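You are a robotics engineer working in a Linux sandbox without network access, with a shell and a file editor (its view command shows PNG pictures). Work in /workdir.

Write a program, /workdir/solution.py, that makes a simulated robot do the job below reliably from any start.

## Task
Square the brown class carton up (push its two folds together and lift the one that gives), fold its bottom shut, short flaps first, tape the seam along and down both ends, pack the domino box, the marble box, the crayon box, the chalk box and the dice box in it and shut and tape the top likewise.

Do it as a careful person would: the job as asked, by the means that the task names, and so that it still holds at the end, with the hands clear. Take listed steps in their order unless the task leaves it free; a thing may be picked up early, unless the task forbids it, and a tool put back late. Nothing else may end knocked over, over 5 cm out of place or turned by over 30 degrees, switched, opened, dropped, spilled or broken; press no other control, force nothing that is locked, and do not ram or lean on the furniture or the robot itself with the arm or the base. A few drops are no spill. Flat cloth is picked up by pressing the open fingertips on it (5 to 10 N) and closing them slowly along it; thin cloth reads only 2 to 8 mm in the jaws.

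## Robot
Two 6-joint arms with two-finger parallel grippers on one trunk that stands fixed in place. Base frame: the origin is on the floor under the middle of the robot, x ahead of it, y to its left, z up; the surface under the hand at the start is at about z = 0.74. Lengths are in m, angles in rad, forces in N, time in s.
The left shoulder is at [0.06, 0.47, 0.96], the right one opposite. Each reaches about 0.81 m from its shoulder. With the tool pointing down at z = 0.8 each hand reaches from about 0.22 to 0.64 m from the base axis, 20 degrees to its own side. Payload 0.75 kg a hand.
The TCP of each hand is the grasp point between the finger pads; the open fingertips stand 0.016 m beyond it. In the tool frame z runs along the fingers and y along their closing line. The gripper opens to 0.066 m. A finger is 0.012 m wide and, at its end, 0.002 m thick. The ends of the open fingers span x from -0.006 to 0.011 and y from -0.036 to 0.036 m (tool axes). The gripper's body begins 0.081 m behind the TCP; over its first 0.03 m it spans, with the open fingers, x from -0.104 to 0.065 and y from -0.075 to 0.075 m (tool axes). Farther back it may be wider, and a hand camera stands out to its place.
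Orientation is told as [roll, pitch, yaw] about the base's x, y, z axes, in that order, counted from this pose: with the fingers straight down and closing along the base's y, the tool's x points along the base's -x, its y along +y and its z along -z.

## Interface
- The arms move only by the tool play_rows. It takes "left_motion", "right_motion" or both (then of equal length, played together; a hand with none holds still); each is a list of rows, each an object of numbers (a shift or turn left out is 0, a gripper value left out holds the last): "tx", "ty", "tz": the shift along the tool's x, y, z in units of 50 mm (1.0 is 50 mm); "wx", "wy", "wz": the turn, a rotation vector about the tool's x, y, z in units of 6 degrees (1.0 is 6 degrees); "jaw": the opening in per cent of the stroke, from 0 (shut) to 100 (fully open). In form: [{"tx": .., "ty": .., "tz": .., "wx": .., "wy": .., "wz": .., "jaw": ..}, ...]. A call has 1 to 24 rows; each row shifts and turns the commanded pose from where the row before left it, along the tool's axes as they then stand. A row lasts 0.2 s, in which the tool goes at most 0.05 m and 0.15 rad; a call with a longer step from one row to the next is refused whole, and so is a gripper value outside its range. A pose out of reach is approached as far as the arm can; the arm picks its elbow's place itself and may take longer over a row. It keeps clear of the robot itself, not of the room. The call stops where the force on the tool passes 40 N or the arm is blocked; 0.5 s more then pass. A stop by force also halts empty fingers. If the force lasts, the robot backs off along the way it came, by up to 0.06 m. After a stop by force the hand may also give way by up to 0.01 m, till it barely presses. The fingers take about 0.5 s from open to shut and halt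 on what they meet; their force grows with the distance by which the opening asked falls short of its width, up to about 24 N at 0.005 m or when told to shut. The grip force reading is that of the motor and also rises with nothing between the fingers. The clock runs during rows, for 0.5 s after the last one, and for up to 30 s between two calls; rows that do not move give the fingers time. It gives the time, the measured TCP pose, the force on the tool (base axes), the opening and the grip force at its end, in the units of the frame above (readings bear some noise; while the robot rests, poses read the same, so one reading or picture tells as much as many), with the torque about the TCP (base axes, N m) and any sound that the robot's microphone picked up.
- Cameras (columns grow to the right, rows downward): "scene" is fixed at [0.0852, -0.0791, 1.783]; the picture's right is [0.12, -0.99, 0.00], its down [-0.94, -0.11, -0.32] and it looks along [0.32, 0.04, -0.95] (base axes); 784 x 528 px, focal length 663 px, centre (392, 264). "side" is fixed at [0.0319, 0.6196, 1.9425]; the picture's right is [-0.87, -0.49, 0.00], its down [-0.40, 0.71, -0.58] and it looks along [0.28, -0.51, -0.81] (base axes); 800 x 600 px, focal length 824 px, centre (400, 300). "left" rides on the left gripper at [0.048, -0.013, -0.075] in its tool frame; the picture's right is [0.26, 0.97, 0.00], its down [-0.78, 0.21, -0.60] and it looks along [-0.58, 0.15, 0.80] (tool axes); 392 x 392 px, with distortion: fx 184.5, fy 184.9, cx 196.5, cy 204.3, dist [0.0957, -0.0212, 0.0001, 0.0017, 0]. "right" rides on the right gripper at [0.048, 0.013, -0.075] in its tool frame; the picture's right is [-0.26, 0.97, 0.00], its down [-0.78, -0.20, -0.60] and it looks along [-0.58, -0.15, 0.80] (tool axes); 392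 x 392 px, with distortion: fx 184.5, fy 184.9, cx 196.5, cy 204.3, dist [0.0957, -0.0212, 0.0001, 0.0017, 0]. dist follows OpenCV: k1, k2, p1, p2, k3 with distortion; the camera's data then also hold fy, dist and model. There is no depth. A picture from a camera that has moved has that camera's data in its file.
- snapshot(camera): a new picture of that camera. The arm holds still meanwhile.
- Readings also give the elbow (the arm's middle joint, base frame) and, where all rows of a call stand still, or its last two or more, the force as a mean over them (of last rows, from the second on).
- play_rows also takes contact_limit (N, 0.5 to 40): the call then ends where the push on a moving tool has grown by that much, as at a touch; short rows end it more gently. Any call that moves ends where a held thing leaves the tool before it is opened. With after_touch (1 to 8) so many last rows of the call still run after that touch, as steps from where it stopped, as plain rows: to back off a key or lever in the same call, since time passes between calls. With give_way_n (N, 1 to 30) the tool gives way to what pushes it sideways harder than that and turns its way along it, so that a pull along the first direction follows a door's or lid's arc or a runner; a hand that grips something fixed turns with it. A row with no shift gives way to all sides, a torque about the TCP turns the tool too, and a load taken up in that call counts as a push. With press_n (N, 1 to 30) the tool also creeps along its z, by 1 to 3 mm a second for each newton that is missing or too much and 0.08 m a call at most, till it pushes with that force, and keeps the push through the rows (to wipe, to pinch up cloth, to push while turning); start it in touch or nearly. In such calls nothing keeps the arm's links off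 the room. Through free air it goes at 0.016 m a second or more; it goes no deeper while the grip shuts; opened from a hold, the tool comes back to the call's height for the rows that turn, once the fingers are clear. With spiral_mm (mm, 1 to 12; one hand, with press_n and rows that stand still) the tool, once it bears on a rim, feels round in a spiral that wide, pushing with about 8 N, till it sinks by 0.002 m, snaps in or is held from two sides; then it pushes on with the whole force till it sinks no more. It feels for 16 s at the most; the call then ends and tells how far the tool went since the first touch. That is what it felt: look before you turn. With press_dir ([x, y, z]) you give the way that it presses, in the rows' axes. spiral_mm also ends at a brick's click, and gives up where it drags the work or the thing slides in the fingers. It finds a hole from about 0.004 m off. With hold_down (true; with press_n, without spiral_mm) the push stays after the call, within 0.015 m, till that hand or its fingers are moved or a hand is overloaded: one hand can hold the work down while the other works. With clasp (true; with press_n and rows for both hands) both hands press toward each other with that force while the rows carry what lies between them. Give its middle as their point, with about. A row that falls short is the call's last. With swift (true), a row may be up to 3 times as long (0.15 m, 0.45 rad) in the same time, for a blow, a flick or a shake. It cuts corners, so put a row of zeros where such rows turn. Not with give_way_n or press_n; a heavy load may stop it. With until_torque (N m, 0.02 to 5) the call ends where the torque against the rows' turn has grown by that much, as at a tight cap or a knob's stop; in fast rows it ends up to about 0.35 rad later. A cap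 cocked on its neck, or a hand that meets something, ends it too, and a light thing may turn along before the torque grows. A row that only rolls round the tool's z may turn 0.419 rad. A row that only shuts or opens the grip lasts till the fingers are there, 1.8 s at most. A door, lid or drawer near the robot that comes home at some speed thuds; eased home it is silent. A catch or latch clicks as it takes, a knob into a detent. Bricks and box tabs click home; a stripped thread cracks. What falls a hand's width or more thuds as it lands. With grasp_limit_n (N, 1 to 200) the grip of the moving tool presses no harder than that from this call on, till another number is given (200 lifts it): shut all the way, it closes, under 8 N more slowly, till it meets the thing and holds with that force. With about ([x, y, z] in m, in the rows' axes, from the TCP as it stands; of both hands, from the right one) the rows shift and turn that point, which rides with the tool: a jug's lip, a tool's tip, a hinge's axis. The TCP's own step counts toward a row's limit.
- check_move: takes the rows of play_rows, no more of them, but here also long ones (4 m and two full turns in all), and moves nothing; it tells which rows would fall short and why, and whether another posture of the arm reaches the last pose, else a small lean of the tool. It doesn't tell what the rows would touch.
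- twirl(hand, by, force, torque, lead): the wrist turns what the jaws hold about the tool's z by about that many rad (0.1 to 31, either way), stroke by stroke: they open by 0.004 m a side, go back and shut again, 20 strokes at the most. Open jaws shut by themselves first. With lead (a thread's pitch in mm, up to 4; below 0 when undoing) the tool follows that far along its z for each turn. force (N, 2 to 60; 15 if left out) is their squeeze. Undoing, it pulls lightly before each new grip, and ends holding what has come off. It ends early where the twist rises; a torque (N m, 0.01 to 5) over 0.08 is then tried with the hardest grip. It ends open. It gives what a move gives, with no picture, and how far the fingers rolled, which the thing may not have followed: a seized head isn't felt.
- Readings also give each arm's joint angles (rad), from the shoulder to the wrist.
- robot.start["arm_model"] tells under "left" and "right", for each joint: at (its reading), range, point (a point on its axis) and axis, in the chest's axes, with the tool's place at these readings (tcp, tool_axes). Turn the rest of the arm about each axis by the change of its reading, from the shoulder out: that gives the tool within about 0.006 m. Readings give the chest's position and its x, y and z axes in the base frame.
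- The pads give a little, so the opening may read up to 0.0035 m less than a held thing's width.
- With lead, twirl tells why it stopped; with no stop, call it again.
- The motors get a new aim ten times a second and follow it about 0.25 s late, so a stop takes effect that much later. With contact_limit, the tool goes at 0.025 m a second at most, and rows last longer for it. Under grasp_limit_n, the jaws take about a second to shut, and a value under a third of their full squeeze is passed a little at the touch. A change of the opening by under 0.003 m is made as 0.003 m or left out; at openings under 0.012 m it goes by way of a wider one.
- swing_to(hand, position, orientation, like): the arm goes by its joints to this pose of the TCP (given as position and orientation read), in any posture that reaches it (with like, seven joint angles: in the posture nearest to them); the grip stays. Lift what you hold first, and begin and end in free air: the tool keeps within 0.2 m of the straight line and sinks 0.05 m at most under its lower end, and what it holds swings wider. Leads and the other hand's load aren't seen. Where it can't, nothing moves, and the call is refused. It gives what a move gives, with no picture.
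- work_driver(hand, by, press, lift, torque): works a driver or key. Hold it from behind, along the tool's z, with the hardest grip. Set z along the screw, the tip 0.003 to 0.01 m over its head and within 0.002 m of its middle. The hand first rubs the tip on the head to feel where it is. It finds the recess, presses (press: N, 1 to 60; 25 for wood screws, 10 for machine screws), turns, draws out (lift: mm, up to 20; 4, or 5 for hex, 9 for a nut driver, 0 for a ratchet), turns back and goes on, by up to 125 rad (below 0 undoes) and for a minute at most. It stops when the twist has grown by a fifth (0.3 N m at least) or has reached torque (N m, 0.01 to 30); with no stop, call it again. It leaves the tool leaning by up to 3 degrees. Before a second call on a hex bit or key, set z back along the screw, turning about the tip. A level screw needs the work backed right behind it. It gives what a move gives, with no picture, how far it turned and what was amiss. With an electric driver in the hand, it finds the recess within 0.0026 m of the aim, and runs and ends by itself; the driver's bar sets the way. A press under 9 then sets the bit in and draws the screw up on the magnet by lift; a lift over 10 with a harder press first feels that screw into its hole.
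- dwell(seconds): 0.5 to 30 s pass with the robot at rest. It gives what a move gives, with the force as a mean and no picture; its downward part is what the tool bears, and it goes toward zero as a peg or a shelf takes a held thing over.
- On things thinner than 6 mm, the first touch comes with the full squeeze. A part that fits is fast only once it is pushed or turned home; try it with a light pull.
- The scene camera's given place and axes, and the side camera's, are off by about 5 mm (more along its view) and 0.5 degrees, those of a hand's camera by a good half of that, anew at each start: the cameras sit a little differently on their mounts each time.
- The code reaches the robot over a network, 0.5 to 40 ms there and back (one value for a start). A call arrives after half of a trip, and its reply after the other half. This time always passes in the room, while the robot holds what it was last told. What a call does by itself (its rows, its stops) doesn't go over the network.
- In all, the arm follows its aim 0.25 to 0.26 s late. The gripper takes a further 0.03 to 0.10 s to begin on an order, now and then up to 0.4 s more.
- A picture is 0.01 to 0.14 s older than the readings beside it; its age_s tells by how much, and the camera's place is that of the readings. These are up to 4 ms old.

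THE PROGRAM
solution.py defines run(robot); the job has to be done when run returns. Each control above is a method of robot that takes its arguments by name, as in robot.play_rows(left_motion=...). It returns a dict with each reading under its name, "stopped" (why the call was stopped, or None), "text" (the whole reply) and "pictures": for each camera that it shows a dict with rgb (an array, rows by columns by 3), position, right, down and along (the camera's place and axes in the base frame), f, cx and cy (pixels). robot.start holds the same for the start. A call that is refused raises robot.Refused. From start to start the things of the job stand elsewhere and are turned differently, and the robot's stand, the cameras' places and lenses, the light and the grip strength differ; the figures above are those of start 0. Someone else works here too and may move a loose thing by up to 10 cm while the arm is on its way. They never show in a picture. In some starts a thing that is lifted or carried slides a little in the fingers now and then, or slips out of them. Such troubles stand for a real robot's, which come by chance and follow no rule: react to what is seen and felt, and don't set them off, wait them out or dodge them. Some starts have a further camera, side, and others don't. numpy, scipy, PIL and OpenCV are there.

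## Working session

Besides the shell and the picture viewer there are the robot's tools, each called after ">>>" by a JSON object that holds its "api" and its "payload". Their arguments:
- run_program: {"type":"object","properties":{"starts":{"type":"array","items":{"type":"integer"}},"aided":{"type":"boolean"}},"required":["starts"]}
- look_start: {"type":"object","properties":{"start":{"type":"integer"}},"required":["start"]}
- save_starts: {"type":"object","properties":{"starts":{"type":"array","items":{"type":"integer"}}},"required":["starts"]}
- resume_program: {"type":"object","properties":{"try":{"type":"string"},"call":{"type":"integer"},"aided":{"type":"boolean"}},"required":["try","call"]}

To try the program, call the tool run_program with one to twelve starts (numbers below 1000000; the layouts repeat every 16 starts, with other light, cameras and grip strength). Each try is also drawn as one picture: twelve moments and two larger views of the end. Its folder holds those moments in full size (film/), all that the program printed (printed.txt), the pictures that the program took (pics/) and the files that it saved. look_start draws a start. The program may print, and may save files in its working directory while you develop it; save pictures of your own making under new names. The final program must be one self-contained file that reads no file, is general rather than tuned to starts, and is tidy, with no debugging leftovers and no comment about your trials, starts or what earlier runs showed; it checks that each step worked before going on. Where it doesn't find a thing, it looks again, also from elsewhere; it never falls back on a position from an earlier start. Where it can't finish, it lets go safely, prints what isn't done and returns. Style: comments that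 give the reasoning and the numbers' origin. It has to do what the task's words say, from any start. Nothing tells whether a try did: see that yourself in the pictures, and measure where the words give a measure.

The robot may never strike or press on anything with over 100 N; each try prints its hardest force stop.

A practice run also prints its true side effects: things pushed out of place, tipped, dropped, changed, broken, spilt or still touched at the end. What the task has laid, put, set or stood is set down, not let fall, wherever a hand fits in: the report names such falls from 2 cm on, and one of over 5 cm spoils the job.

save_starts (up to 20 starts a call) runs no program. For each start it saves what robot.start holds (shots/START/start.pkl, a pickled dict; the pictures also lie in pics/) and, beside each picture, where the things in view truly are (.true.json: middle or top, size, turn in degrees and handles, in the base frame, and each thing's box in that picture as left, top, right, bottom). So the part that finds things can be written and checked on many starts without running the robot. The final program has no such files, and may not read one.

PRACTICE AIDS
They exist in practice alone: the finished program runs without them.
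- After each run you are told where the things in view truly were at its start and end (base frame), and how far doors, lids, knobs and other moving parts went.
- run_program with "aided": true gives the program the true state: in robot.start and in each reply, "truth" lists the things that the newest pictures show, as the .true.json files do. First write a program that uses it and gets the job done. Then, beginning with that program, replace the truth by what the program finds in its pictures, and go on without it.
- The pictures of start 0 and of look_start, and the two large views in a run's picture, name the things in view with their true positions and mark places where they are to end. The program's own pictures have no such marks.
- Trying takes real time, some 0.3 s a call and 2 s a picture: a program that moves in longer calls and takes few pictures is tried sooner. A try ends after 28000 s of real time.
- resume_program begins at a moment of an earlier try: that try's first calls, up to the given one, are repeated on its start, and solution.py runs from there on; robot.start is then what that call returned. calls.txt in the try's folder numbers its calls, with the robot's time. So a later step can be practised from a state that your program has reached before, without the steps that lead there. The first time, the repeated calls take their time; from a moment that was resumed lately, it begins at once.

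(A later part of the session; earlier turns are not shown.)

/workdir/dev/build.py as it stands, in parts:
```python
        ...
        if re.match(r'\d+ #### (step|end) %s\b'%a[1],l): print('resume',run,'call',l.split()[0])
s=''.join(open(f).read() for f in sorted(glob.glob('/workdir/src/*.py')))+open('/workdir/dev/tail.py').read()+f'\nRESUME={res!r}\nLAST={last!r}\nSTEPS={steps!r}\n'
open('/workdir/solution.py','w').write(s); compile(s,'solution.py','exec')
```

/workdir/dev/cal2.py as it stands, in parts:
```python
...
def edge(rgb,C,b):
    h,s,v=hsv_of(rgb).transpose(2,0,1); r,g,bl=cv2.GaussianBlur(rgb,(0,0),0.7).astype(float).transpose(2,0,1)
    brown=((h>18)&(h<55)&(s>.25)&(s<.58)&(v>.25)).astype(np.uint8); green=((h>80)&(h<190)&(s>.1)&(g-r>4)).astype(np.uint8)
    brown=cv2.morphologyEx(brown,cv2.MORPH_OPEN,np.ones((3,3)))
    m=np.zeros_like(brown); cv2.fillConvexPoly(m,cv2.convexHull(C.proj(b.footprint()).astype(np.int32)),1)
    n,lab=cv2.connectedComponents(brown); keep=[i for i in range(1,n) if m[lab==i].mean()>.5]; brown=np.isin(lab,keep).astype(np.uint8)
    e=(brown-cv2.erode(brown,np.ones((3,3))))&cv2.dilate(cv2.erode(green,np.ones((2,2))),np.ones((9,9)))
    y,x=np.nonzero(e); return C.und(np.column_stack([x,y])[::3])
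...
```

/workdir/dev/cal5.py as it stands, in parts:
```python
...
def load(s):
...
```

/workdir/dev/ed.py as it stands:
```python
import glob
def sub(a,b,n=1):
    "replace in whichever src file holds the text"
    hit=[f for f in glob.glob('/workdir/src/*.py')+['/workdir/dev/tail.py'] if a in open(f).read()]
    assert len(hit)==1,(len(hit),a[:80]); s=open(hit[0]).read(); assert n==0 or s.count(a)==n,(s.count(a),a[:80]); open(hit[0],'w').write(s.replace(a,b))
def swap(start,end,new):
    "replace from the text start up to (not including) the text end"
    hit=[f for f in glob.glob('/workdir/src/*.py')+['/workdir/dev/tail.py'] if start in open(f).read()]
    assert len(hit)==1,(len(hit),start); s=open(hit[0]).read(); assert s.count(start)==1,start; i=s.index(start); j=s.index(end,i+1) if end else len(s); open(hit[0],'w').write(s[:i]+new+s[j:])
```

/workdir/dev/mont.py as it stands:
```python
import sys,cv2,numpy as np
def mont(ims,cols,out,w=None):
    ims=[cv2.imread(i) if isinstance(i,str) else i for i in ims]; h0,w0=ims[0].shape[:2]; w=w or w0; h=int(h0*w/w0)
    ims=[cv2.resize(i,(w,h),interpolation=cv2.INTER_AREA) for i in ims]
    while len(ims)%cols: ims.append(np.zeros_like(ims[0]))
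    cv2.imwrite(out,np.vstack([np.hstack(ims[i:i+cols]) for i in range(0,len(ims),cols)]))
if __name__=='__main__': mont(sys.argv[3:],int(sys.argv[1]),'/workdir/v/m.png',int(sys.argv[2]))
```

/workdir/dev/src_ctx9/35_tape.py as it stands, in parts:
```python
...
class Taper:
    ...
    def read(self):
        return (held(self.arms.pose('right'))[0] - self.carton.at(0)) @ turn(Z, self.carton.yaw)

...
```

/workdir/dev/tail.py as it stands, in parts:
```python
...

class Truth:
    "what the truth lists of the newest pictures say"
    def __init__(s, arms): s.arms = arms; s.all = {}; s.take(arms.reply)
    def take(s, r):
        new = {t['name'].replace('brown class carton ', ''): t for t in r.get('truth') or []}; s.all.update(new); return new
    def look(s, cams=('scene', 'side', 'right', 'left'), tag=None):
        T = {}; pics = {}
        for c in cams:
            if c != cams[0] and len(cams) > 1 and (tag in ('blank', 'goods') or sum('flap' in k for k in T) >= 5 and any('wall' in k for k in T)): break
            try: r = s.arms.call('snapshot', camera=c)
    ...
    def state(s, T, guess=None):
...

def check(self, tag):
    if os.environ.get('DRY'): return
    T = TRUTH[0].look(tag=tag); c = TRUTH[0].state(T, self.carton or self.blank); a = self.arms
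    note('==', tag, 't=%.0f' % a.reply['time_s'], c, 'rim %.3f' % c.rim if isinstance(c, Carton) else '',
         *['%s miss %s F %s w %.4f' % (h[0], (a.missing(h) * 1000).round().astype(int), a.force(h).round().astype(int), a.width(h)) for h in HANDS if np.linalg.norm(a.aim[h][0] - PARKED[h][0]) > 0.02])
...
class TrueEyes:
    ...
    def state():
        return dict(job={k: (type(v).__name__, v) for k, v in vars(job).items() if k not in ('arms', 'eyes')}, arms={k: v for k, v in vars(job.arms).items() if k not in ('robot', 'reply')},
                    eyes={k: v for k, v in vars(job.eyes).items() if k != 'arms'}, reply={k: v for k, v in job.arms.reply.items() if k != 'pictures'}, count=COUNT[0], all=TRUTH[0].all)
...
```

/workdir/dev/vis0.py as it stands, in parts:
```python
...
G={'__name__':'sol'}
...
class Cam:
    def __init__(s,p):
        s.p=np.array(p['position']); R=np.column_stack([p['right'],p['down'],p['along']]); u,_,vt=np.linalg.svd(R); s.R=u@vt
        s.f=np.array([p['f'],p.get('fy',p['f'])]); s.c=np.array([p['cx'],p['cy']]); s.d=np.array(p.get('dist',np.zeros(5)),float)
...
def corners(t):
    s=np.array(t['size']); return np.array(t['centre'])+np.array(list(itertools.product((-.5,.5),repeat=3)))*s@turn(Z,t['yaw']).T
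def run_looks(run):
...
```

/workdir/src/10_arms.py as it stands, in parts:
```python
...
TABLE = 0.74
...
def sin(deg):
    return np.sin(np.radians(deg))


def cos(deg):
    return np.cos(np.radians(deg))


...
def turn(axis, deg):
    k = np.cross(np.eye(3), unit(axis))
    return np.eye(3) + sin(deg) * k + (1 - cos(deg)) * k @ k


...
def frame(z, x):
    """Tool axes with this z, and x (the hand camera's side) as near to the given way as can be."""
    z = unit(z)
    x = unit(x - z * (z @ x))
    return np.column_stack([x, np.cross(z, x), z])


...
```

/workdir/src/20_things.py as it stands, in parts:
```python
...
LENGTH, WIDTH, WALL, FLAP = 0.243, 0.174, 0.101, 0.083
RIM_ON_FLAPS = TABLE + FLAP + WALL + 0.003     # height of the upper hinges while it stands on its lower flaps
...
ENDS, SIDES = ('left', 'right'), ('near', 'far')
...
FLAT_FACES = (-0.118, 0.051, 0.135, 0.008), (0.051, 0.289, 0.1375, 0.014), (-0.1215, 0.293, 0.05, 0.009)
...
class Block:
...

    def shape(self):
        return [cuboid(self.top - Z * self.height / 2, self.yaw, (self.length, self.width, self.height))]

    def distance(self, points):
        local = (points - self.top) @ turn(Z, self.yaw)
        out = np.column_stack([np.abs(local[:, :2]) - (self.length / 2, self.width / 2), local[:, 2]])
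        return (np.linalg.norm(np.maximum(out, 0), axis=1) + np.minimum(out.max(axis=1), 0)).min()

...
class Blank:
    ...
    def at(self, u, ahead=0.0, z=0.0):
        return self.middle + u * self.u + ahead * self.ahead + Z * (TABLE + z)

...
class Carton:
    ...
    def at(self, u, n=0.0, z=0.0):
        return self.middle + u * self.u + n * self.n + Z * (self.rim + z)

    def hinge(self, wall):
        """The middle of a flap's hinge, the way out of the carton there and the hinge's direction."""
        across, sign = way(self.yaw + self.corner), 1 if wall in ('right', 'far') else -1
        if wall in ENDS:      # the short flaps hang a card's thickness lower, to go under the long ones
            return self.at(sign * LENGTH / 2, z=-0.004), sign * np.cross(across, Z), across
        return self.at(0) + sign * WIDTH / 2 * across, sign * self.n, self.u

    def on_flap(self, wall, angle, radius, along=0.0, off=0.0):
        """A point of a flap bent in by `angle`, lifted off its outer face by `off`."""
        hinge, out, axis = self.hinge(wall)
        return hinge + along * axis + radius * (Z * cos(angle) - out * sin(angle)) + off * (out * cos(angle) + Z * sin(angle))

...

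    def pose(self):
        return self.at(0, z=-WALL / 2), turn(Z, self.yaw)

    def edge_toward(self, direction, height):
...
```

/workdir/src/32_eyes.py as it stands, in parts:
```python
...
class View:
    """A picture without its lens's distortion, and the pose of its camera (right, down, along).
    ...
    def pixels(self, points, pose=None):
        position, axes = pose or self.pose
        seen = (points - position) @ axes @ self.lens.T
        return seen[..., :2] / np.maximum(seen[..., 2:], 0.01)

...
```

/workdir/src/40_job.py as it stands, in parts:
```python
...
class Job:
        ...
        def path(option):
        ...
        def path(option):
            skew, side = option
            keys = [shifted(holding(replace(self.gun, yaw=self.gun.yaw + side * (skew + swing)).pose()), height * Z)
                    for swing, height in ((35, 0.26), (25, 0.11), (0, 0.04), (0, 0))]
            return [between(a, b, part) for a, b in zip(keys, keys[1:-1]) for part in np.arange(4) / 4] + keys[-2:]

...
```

```bash
cd /workdir; grep -E "^(20[1-9]|21[0-6]) " runs/094_start3/log.txt | cut -c1-150; ls runs/094_start3/pics | grep png | tr '\n' ' '
```

```text
202     ~ l t=346.6 at [ 0.177 -0.043  1.055] miss [-1 -3 19] rot [-3  0  0] bias [0 0 0] F [ 0  2 -1] w 0.0328 q [ 1.6  0.3  1.3 -0.6  1.3  1.2]
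202     ~ r t=346.6 at [ 0.512 -0.247  1.054] miss [0 2 0] rot [-1  0  0] bias [0 0 0] F [-5 -2 -2] w 0.0331 q [0.4 0.6 0.6 0.1 1.9 1. ]
203     ~ l t=347.7 at [ 0.211 -0.064  1.028] miss [-1  0  0] rot [0 0 0] bias [-1 -2 15] F [0 0 0] w 0.0328 q [ 1.5  0.4  1.3 -0.6  1.1  1.2]
203     ~ r t=347.7 at [ 0.513 -0.245  1.039] miss [-1 -1  4] rot [0 0 0] bias [0 1 0] F [4 1 2] w 0.0331 q [0.4 0.6 0.7 0.1 1.9 1. ]
204     ~ l t=348.4 at [ 0.211 -0.065  1.027] miss [-1  1  0] rot [0 0 0] bias [-1 -2 15] F [0 0 0] w 0.0328 q [ 1.5  0.4  1.3 -0.6  1.1  1.2]
204     ~ r t=348.4 at [ 0.513 -0.245  1.039] miss [-2  0  4] rot [0 0 0] bias [-1  1  3] F [3 2 1] w 0.0331 q [0.4 0.6 0.7 0.1 1.9 1. ]
205     ~ l t=349.1 at [ 0.211 -0.065  1.026] miss [-1  1  1] rot [0 0 0] bias [-2 -1 15] F [ 0 -1  0] w 0.0328 q [ 1.5  0.4  1.3 -0.6  1.1  1.2]
205     ~ r t=349.1 at [ 0.512 -0.245  1.039] miss [-1  0  4] rot [0 0 0] bias [-2  1  6] F [6 2 1] w 0.0331 q [0.4 0.6 0.7 0.1 1.9 1. ]
206     ~ l t=350.3 at [ 0.237 -0.078  0.989] miss [ 1 -2  0] rot [0 0 0] bias [-2 -1 15] F [0 1 0] w 0.0328 q [ 1.4  0.5  1.3 -0.6  1.   1.2]
206     ~ r t=350.3 at [ 0.507 -0.243  0.99 ] miss [1 0 4] rot [ 1 -1  1] bias [-2  1  6] F [5 2 0] w 0.0331 q [0.4 0.6 1.  0.1 1.7 1. ]
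207     ~ l t=351.0 at [ 0.239 -0.078  0.986] miss [ 0 -1  3] rot [0 0 0] bias [-1 -3 15] F [-2  4 -1] w 0.0328 q [ 1.4  0.5  1.3 -0.6  1.   1.2]
207     ~ r t=351.0 at [ 0.507 -0.243  0.992] miss [0 0 1] rot [0 0 0] bias [-2  1  9] F [5 2 1] w 0.0331 q [0.4 0.6 1.  0.1 1.7 0.9]
208     ~ l t=351.7 at [ 0.239 -0.079  0.988] miss [-1 -1  1] rot [0 0 0] bias [-2 -4 17] F [-1  4  0] w 0.0328 q [ 1.4  0.5  1.2 -0.6  1.   1.2]
208     ~ r t=351.7 at [ 0.507 -0.243  0.992] miss [0 0 1] rot [0 0 0] bias [-1  0 10] F [3 2 0] w 0.0331 q [0.4 0.6 1.  0.1 1.7 0.9]
209     ~ l t=353.0 at [ 0.264 -0.108  0.995] miss [4 1 2] rot [0 0 0] bias [-2 -4 17] F [-2  5 -2] w 0.0328 q [ 1.4  0.6  1.  -0.6  1.1  1.1]
209     ~ r t=353.0 at [ 0.481 -0.218  1.002] miss [-3  2 -1] rot [0 0 0] bias [-1  0 10] F [5 1 1] w 0.0331 q [0.5 0.5 1.  0.1 1.6 1. ]
210     ~ l t=354.4 at [ 0.284 -0.13   0.988] miss [ 6  4 -4] rot [1 0 1] bias [ 2 -3 19] F [-3  6  1] w 0.0328 q [ 1.4  0.7  0.8 -0.6  1.1  1. ]
210     ~ r t=354.4 at [ 0.458 -0.199  0.99 ] miss [-2  2 -2] rot [0 0 1] bias [-4  2  9] F [6 3 1] w 0.0331 q [0.6 0.5 1.1 0.1 1.6 1.1]
211     ~ l t=355.7 at [ 0.297 -0.144  0.972] miss [  8   4 -14] rot [2 0 0] bias [ 6  1 16] F [-4  5  6] w 0.0331 q [ 1.3  0.8  0.7 -0.6  1.1  1. ]
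211     ~ r t=355.7 at [ 0.445 -0.188  0.968] miss [-3  4 -6] rot [0 1 1] bias [-5  4  8] F [6 1 5] w 0.0331 q [0.6 0.5 1.2 0.1 1.5 1.1]
212     ~ l t=356.8 at [ 0.3   -0.149  0.951] miss [  7   7 -14] rot [2 0 1] bias [13  4  4] F [-6 -1 14] w 0.0333 q [ 1.3  0.9  0.8 -0.6  1.1  1. ]
212     ~ r t=356.8 at [ 0.44  -0.179  0.953] miss [ -1  -2 -13] rot [-1  1  0] bias [-8  7  3] F [5 2 6] w 0.0322 q [0.6 0.4 1.3 0.1 1.4 1.1]
213     ~ l t=357.9 at [ 0.33  -0.125  0.894] miss [-24 -16  21] rot [-3 -1 -2] bias [18 10 -7] F [ 0 -1  2] w 0.0328 q [ 1.3  0.9  0.8 -0.6  1.   1. 
213     ~ r t=357.9 at [ 0.441 -0.179  0.938] miss [  0  -3 -19] rot [-1  1  0] bias [-9  6 -7] F [ 2 -4 29] w 0.0313 q [0.6 0.5 1.3 0.1 1.4 1.1]
214     ~ l t=359.6 at [ 0.288 -0.147  0.902] miss [17  7 14] rot [-1  0  1] bias [-21 -15  27] F [ 1  0 -1] w 0.0328 q [ 1.4  0.9  0.8 -0.6  1.   1.1
214     ~ r t=359.6 at [ 0.443 -0.177  0.925] miss [-2 -6 -6] rot [-2  1 -1] bias [ -8   0 -37] F [-2 -4 33] w 0.0322 q [0.6 0.5 1.3 0.1 1.3 1.1]
215     ~ l t=360.6 at [ 0.292 -0.146  0.913] miss [13  6  2] rot [0 0 1] bias [-7 -9 38] F [-1 -1 -1] w 0.0328 q [ 1.4  0.9  0.8 -0.6  1.   1.1]
215     ~ r t=360.6 at [ 0.442 -0.178  0.924] miss [-1 -5 -5] rot [-1  1 -1] bias [-10  -4 -42] F [-2 -3 36] w 0.0310 q [0.6 0.5 1.3 0.1 1.3 1.1]
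216 == short in t=361 C(0.336,-0.170 y30.9 c18 L-8 R-2 N-38 F-12) rim 0.927 l miss [13  6  2] F [-1 -1 -1] w 0.0328 r miss [-1 -5 -5] F [-2 -3 36] w 0
000_left.png 000_right.png 000_scene.png 000_side.png 002_scene.png 005_left.png 007_left.png 010_left.png 012_left.png 015_left.png 023_left.png 025_left.png 028_left.png 034_right.png 036_right.png 039_right.png 041_right.png 047_right.png 049_right.png 052_right.png 054_right.png 058_scene.png 059_scene.png 060_scene.png 061_scene.png 062_scene.png 063_scene.png 079_scene.png 128_scene.png 139_scene.png 140_side.png 141_right.png 142_left.png 144_right.png 156_scene.png 160_scene.png 169_scene.png 170_side.png 171_right.png 172_left.png 174_right.png 190_scene.png 191_side.png 192_right.png 193_left.png 195_right.png 207_scene.png 216_scene.png 224_scene.png 225_side.png 226_right.png 227_left.png 229_right.png 247_scene.png 254_scene.png 255_side.png 256_right.png 257_left.png 275_scene.png 276_side.png 277_right.png 278_left.png 280_right.png 297_scene.png 298_side.png 299_right.png 300_left.png 302_right.png 322_scene.png 323_side.png 324_right.png 325_left.png 327_right.png 343_scene.png 344_side.png 345_right.png 346_left.png 348_right.png 368_scene.png 
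```

```bash
cd /workdir; python3 dev/mont.py 3 430 runs/094_start3/pics/{207_scene,216_scene,224_scene,225_side,229_right,247_scene}.png; python3 - <<'EOF'
import pickle,glob
for c in (197,199):
    d=pickle.load(open(f'/workdir/runs/094_start3/looks/{c}.pkl','rb'))
    for k,t in d['truth'].items():
        if 'box' not in k: print(c,k,{a:b for a,b in t.items() if a in('centre','now','axis','pivot','yaw','top')})
EOF
```

```text
197 brown class carton {'centre': [0.319, -0.229, 0.876], 'yaw': -29.0}
197 inside {'top': [0.36, -0.152, 0.921], 'yaw': -29.0}
197 front bottom flap {'centre': [0.315, -0.236, 0.969], 'axis': [-0.88, 0.48, 0.0], 'pivot': [0.319, -0.229, 0.927], 'now': -11.3}
199 brown class carton {'centre': [0.319, -0.229, 0.876], 'yaw': -29.0}
199 inside {'top': [0.36, -0.152, 0.921], 'yaw': -29.0}
199 front bottom flap {'centre': [0.315, -0.236, 0.969], 'axis': [-0.88, 0.48, 0.0], 'pivot': [0.319, -0.229, 0.927], 'now': -11.3}
199 right bottom flap {'centre': [0.484, -0.223, 0.966], 'axis': [-0.67, -0.74, 0.0], 'pivot': [0.483, -0.223, 0.923], 'now': -1.4}
199 left bottom flap {'centre': [0.265, -0.101, 0.966], 'axis': [0.67, 0.74, 0.0], 'pivot': [0.27, -0.105, 0.923], 'now': -8.3}
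199 back bottom flap {'centre': [0.439, -0.091, 0.969], 'axis': [0.88, -0.48, 0.0], 'pivot': [0.435, -0.099, 0.927], 'now': -12.6}
199 right wall {'centre': [0.484, -0.222, 0.876], 'axis': [0.0, 0.0, 1.0], 'pivot': [0.425, -0.284, 0.876], 'now': 76.4}
199 left wall {'centre': [0.27, -0.105, 0.876], 'axis': [0.0, 0.0, 1.0], 'pivot': [0.328, -0.043, 0.876], 'now': 76.4}
199 front top flap {'centre': [0.321, -0.225, 0.783], 'axis': [0.88, -0.48, 0.0], 'pivot': [0.319, -0.228, 0.826], 'now': 5.2}
199 back wall {'centre': [0.435, -0.099, 0.876], 'axis': [0.0, 0.0, 1.0], 'pivot': [0.539, -0.158, 0.876], 'now': 103.6}
199 right top flap {'centre': [0.483, -0.222, 0.786], 'axis': [0.67, 0.74, 0.0], 'pivot': [0.483, -0.223, 0.83], 'now': 0.8}
```

View /workdir/v/m.png

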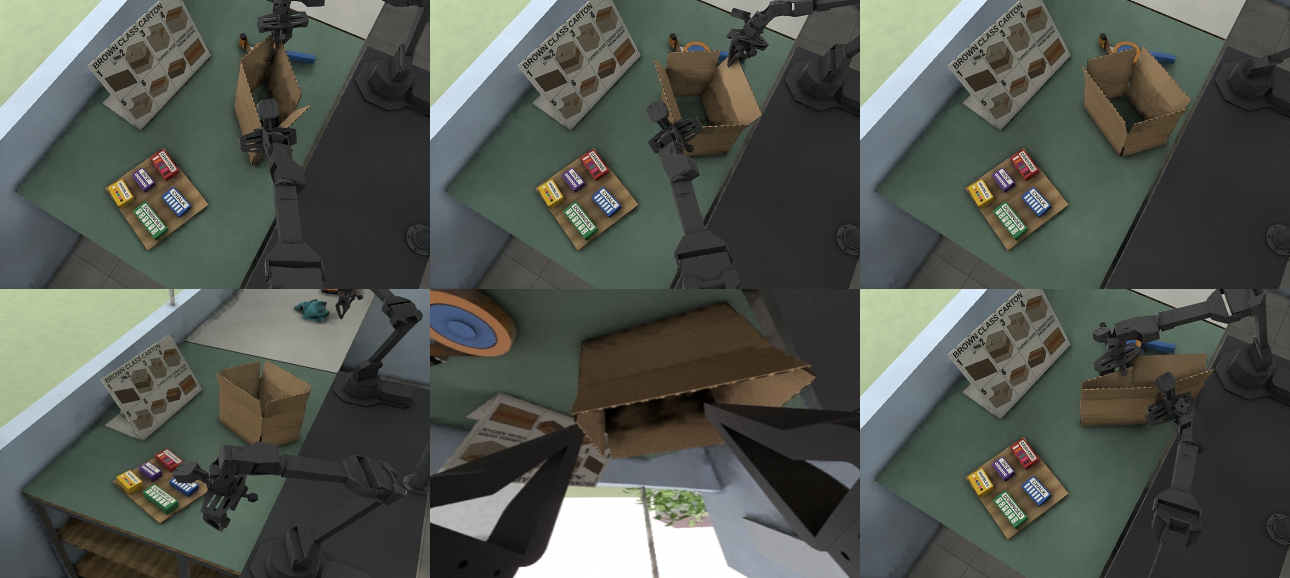

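```bash
cd /workdir/dev; cat > data1.py <<'EOF'
from vis0 import *
import re,sys
src=open('/workdir/dev/tail.py').read(); exec(src[src.index('class Truth:'):src.index('def check(')],G); Truth=G['Truth']
T=object.__new__(Truth)
def build(pattern):
    out=[]
    for run in sorted(glob.glob('/workdir/runs/'+pattern)):
        if not os.path.isdir(run+'/looks'): continue
        try: L=run_looks(run)
        except Exception as e: continue
        for i,d in enumerate(L):
            if 'scene' not in d['pictures'] or 'file' not in d['pictures']['scene'] or d['tag'] in('blank','goods'): continue
            t=dict(d['truth'])
            if i+1<len(L) and L[i+1]['tag']==d['tag']+'2': t.update(L[i+1]['truth'])
            try: c=T.state(t,None)
            except Exception as e: c=None
            if c is None: continue
            out.append(dict(run=os.path.basename(run),call=d['call'],tag=d['tag'],pic=d['pictures']['scene'],kind=type(c).__name__,state=vars(c),poses=d['poses'],truth=t))
    return out
if __name__=='__main__':
    D=build('*'); pickle.dump(D,open('/workdir/dev/data.pkl','wb'))
    import collections
    print(collections.Counter((d['run'].split('_')[-1] if 'start' in d['run'] else d['run'],d['tag']) for d in D if d['tag'] in('carton','tube')))
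    print(collections.Counter(d['tag'] for d in D))
EOF
python3 data1.py; ls /workdir/runs | tail -50 | tr '\n' ' '
```

```text
055_start3 056_start12 057_start12 058_start12 059_start12 060_start12 061_start12 062_start12 063_start12 064_start12 065_start12 066_start12 067_start12 068_start12 069_start12 070_start12 071_start12 071_start14 071_start8 072_start8 073_start8 074_start8 075_start12 076_start12 077_start12 078_start12 079_start12 080_start12 081_start12 082_start12 083_start12 084_start12 085_start12 086_start12 087_start12 088_start12 089_start12 090_start12 091_start12 092_start1 092_start14 092_start5 092_start8 093_start14 093_start5 093_start8 094_start1 094_start12 094_start2 094_start3 Traceback (most recent call last):
  File "/workdir/dev/data1.py", line 21, in <module>
    D=build('*'); pickle.dump(D,open('/workdir/dev/data.pkl','wb'))
  File "/workdir/dev/data1.py", line 14, in build
    if i+1<len(L) and L[i+1]['tag']==d['tag']+'2': t.update(L[i+1]['truth'])
                                     ~~~~~~~~^~~~
TypeError: unsupported operand type(s) for +: 'int' and 'str'
```

```bash
cd /workdir/dev; sed -i "s/L\[i+1\]\['tag'\]==d\['tag'\]+'2'/L[i+1]['tag']==str(d['tag'])+'2'/" data1.py; python3 data1.py; du -sh /workdir/runs; df -h /workdir | tail -1
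```

```text
Counter({('start12', 'carton'): 33, ('start3', 'carton'): 8, ('start12', 'tube'): 7, ('start2', 'tube'): 1, ('start3', 'tube'): 1})
Counter({'carton': 41, 'failed': 31, 'carried': 11, 'tube': 9, 'held': 9, 'right end': 7, 'short in': 5, 'first': 5, 'anchor': 5, 'clasped': 5, 'lift': 4, 'pinched': 4, 'hanging': 4, 'span': 4, 'near in': 4, 'flat': 4, 'up': 3, 'sheared': 3, 'spread': 3, 'far in': 3, 'rest': 3, 'rest+10': 3, 'p': 3, 20: 2, 'eased': 2, 'far rest': 2, 26: 1, 32: 1, 10: 1, 30: 1, 40: 1, 50: 1, 60: 1, 70: 1, 'free': 1, 'eased 65': 1, 'eased 50': 1, 'eased 35': 1, 'eased 20': 1, 'up 20 0.158': 1, 'up 40 0.158': 1, 'up 60 0.159': 1, 'up 80 0.159': 1, 'up 100 0.159': 1, 'eased 80': 1, 'eased 60': 1, 'eased 40': 1})
1.2G	/workdir/runs
/dev/vda        252G  2.8G   79G   4% /
```

```bash
cd /workdir; cat > /tmp/e.py <<'EOF'
import sys; sys.path.insert(0,'/workdir/dev')
from ed import *
sub('''    def shape(self):
        return [np.array([self.at(left, -deep, low), self.at(left, deep, low), self.at(right, deep, 0.014), self.at(right, -deep, 0.014)])
                for left, right, deep, low in FLAT_FACES]
''','''    def shape(self):
        if self.corner == 0:
            return [np.array([self.at(u, side * deep, z) for u, z in ((left, low), (right, 0.014)) for side in (-1, 1)])
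                    for left, right, deep, low in FLAT_FACES]
        return [np.array([self.at(end * LENGTH / 2 + up * cos(self.corner), side * (WALL / 2 + FLAP + 0.002), 0.003 + up * sin(self.corner))
                          for end in (-1, 1) for up in (0, WIDTH) for side in (-1, 1)])]
''')
sub('''    def pose(self):
        return self.at(0, z=-WALL / 2), turn(Z, self.yaw)
''','''    def edge(self, wall, radius):
        """The line across an upper flap at this distance from its hinge."""
        half = (WIDTH if wall in ENDS else LENGTH) / 2 - 0.003
        return self.on_flap(wall, self.flaps[wall], radius) + np.outer((-half, half), self.hinge(wall)[2])

    def shape(self):
        """Each wall down to the table, the upper flaps, and the bottom once that is shut."""
        upper = self.corners()
        lower = upper + Z * (TABLE - self.rim)
        walls = [np.array([upper[i], upper[i - 1], lower[i], lower[i - 1]]) for i in range(4)]
        flaps = [np.vstack([self.edge(wall, 0), self.edge(wall, FLAP)]) for wall in self.flaps]
        return walls + flaps + [lower] * (self.rim < RIM_ON_FLAPS - 0.04)

    def pose(self):
        return self.at(0, z=-WALL / 2), turn(Z, self.yaw)
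''')
EOF
python3 /tmp/e.py; cd dev; cat > ov1.py <<'EOF'
from vis0 import *
from mont import mont
import sys
D=pickle.load(open('data.pkl','rb'))
def obj(d):
    o=object.__new__(G[d['kind']]); vars(o).update(d['state'])
    if d['kind']=='Carton': o.flaps={k:(0.0 if np.isnan(v) else v) for k,v in o.flaps.items()}
    return o
def view(d):
    p=dict(d['pic'],rgb=cv2.imread(d['pic']['file'])[...,::-1].copy()); return View(p,(np.array(p['position']),frame(np.array(p['along']),np.array(p['right']))))
def draw(v,shapes,mid,size=140,zoom=2,text=''):
    c=np.int32(v.pixels(mid)); im=cv2.copyMakeBorder(np.uint8(np.clip(v.rgb*300,0,255))[...,::-1].copy(),200,200,200,200,cv2.BORDER_CONSTANT)
    im=cv2.resize(im[c[1]-size+200:c[1]+size+200,c[0]-size+200:c[0]+size+200],None,fx=zoom,fy=zoom,interpolation=cv2.INTER_CUBIC)
    for sh,col in shapes:
        for s in sh: cv2.polylines(im,[cv2.convexHull(np.int32(16*((v.pixels(s)-c+size+.5)*zoom-.5)))],True,col,1,cv2.LINE_AA,4)
    cv2.putText(im,text,(3,14),0,.45,(255,255,255)); return im
if __name__=='__main__':
    ims=[]; seen=set()
    for d in D:
        if d['tag'] not in('carton','tube'): continue
        o=obj(d); key=(d['run'][4:],d['kind'],round(o.corner/25),)+(tuple(round(f/45) for f in o.flaps.values())+(round(o.rim,1),) if d['kind']=='Carton' else ())
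        if key in seen: continue
        seen.add(key); ims.append(draw(view(d),[],o.middle+Z*.85,130,1.25,d['run']+' %d'%d['call']))
    print(len(ims)); mont(ims[:16],4,'/workdir/v/m.png')
EOF
python3 ov1.py
```

```text
15
```

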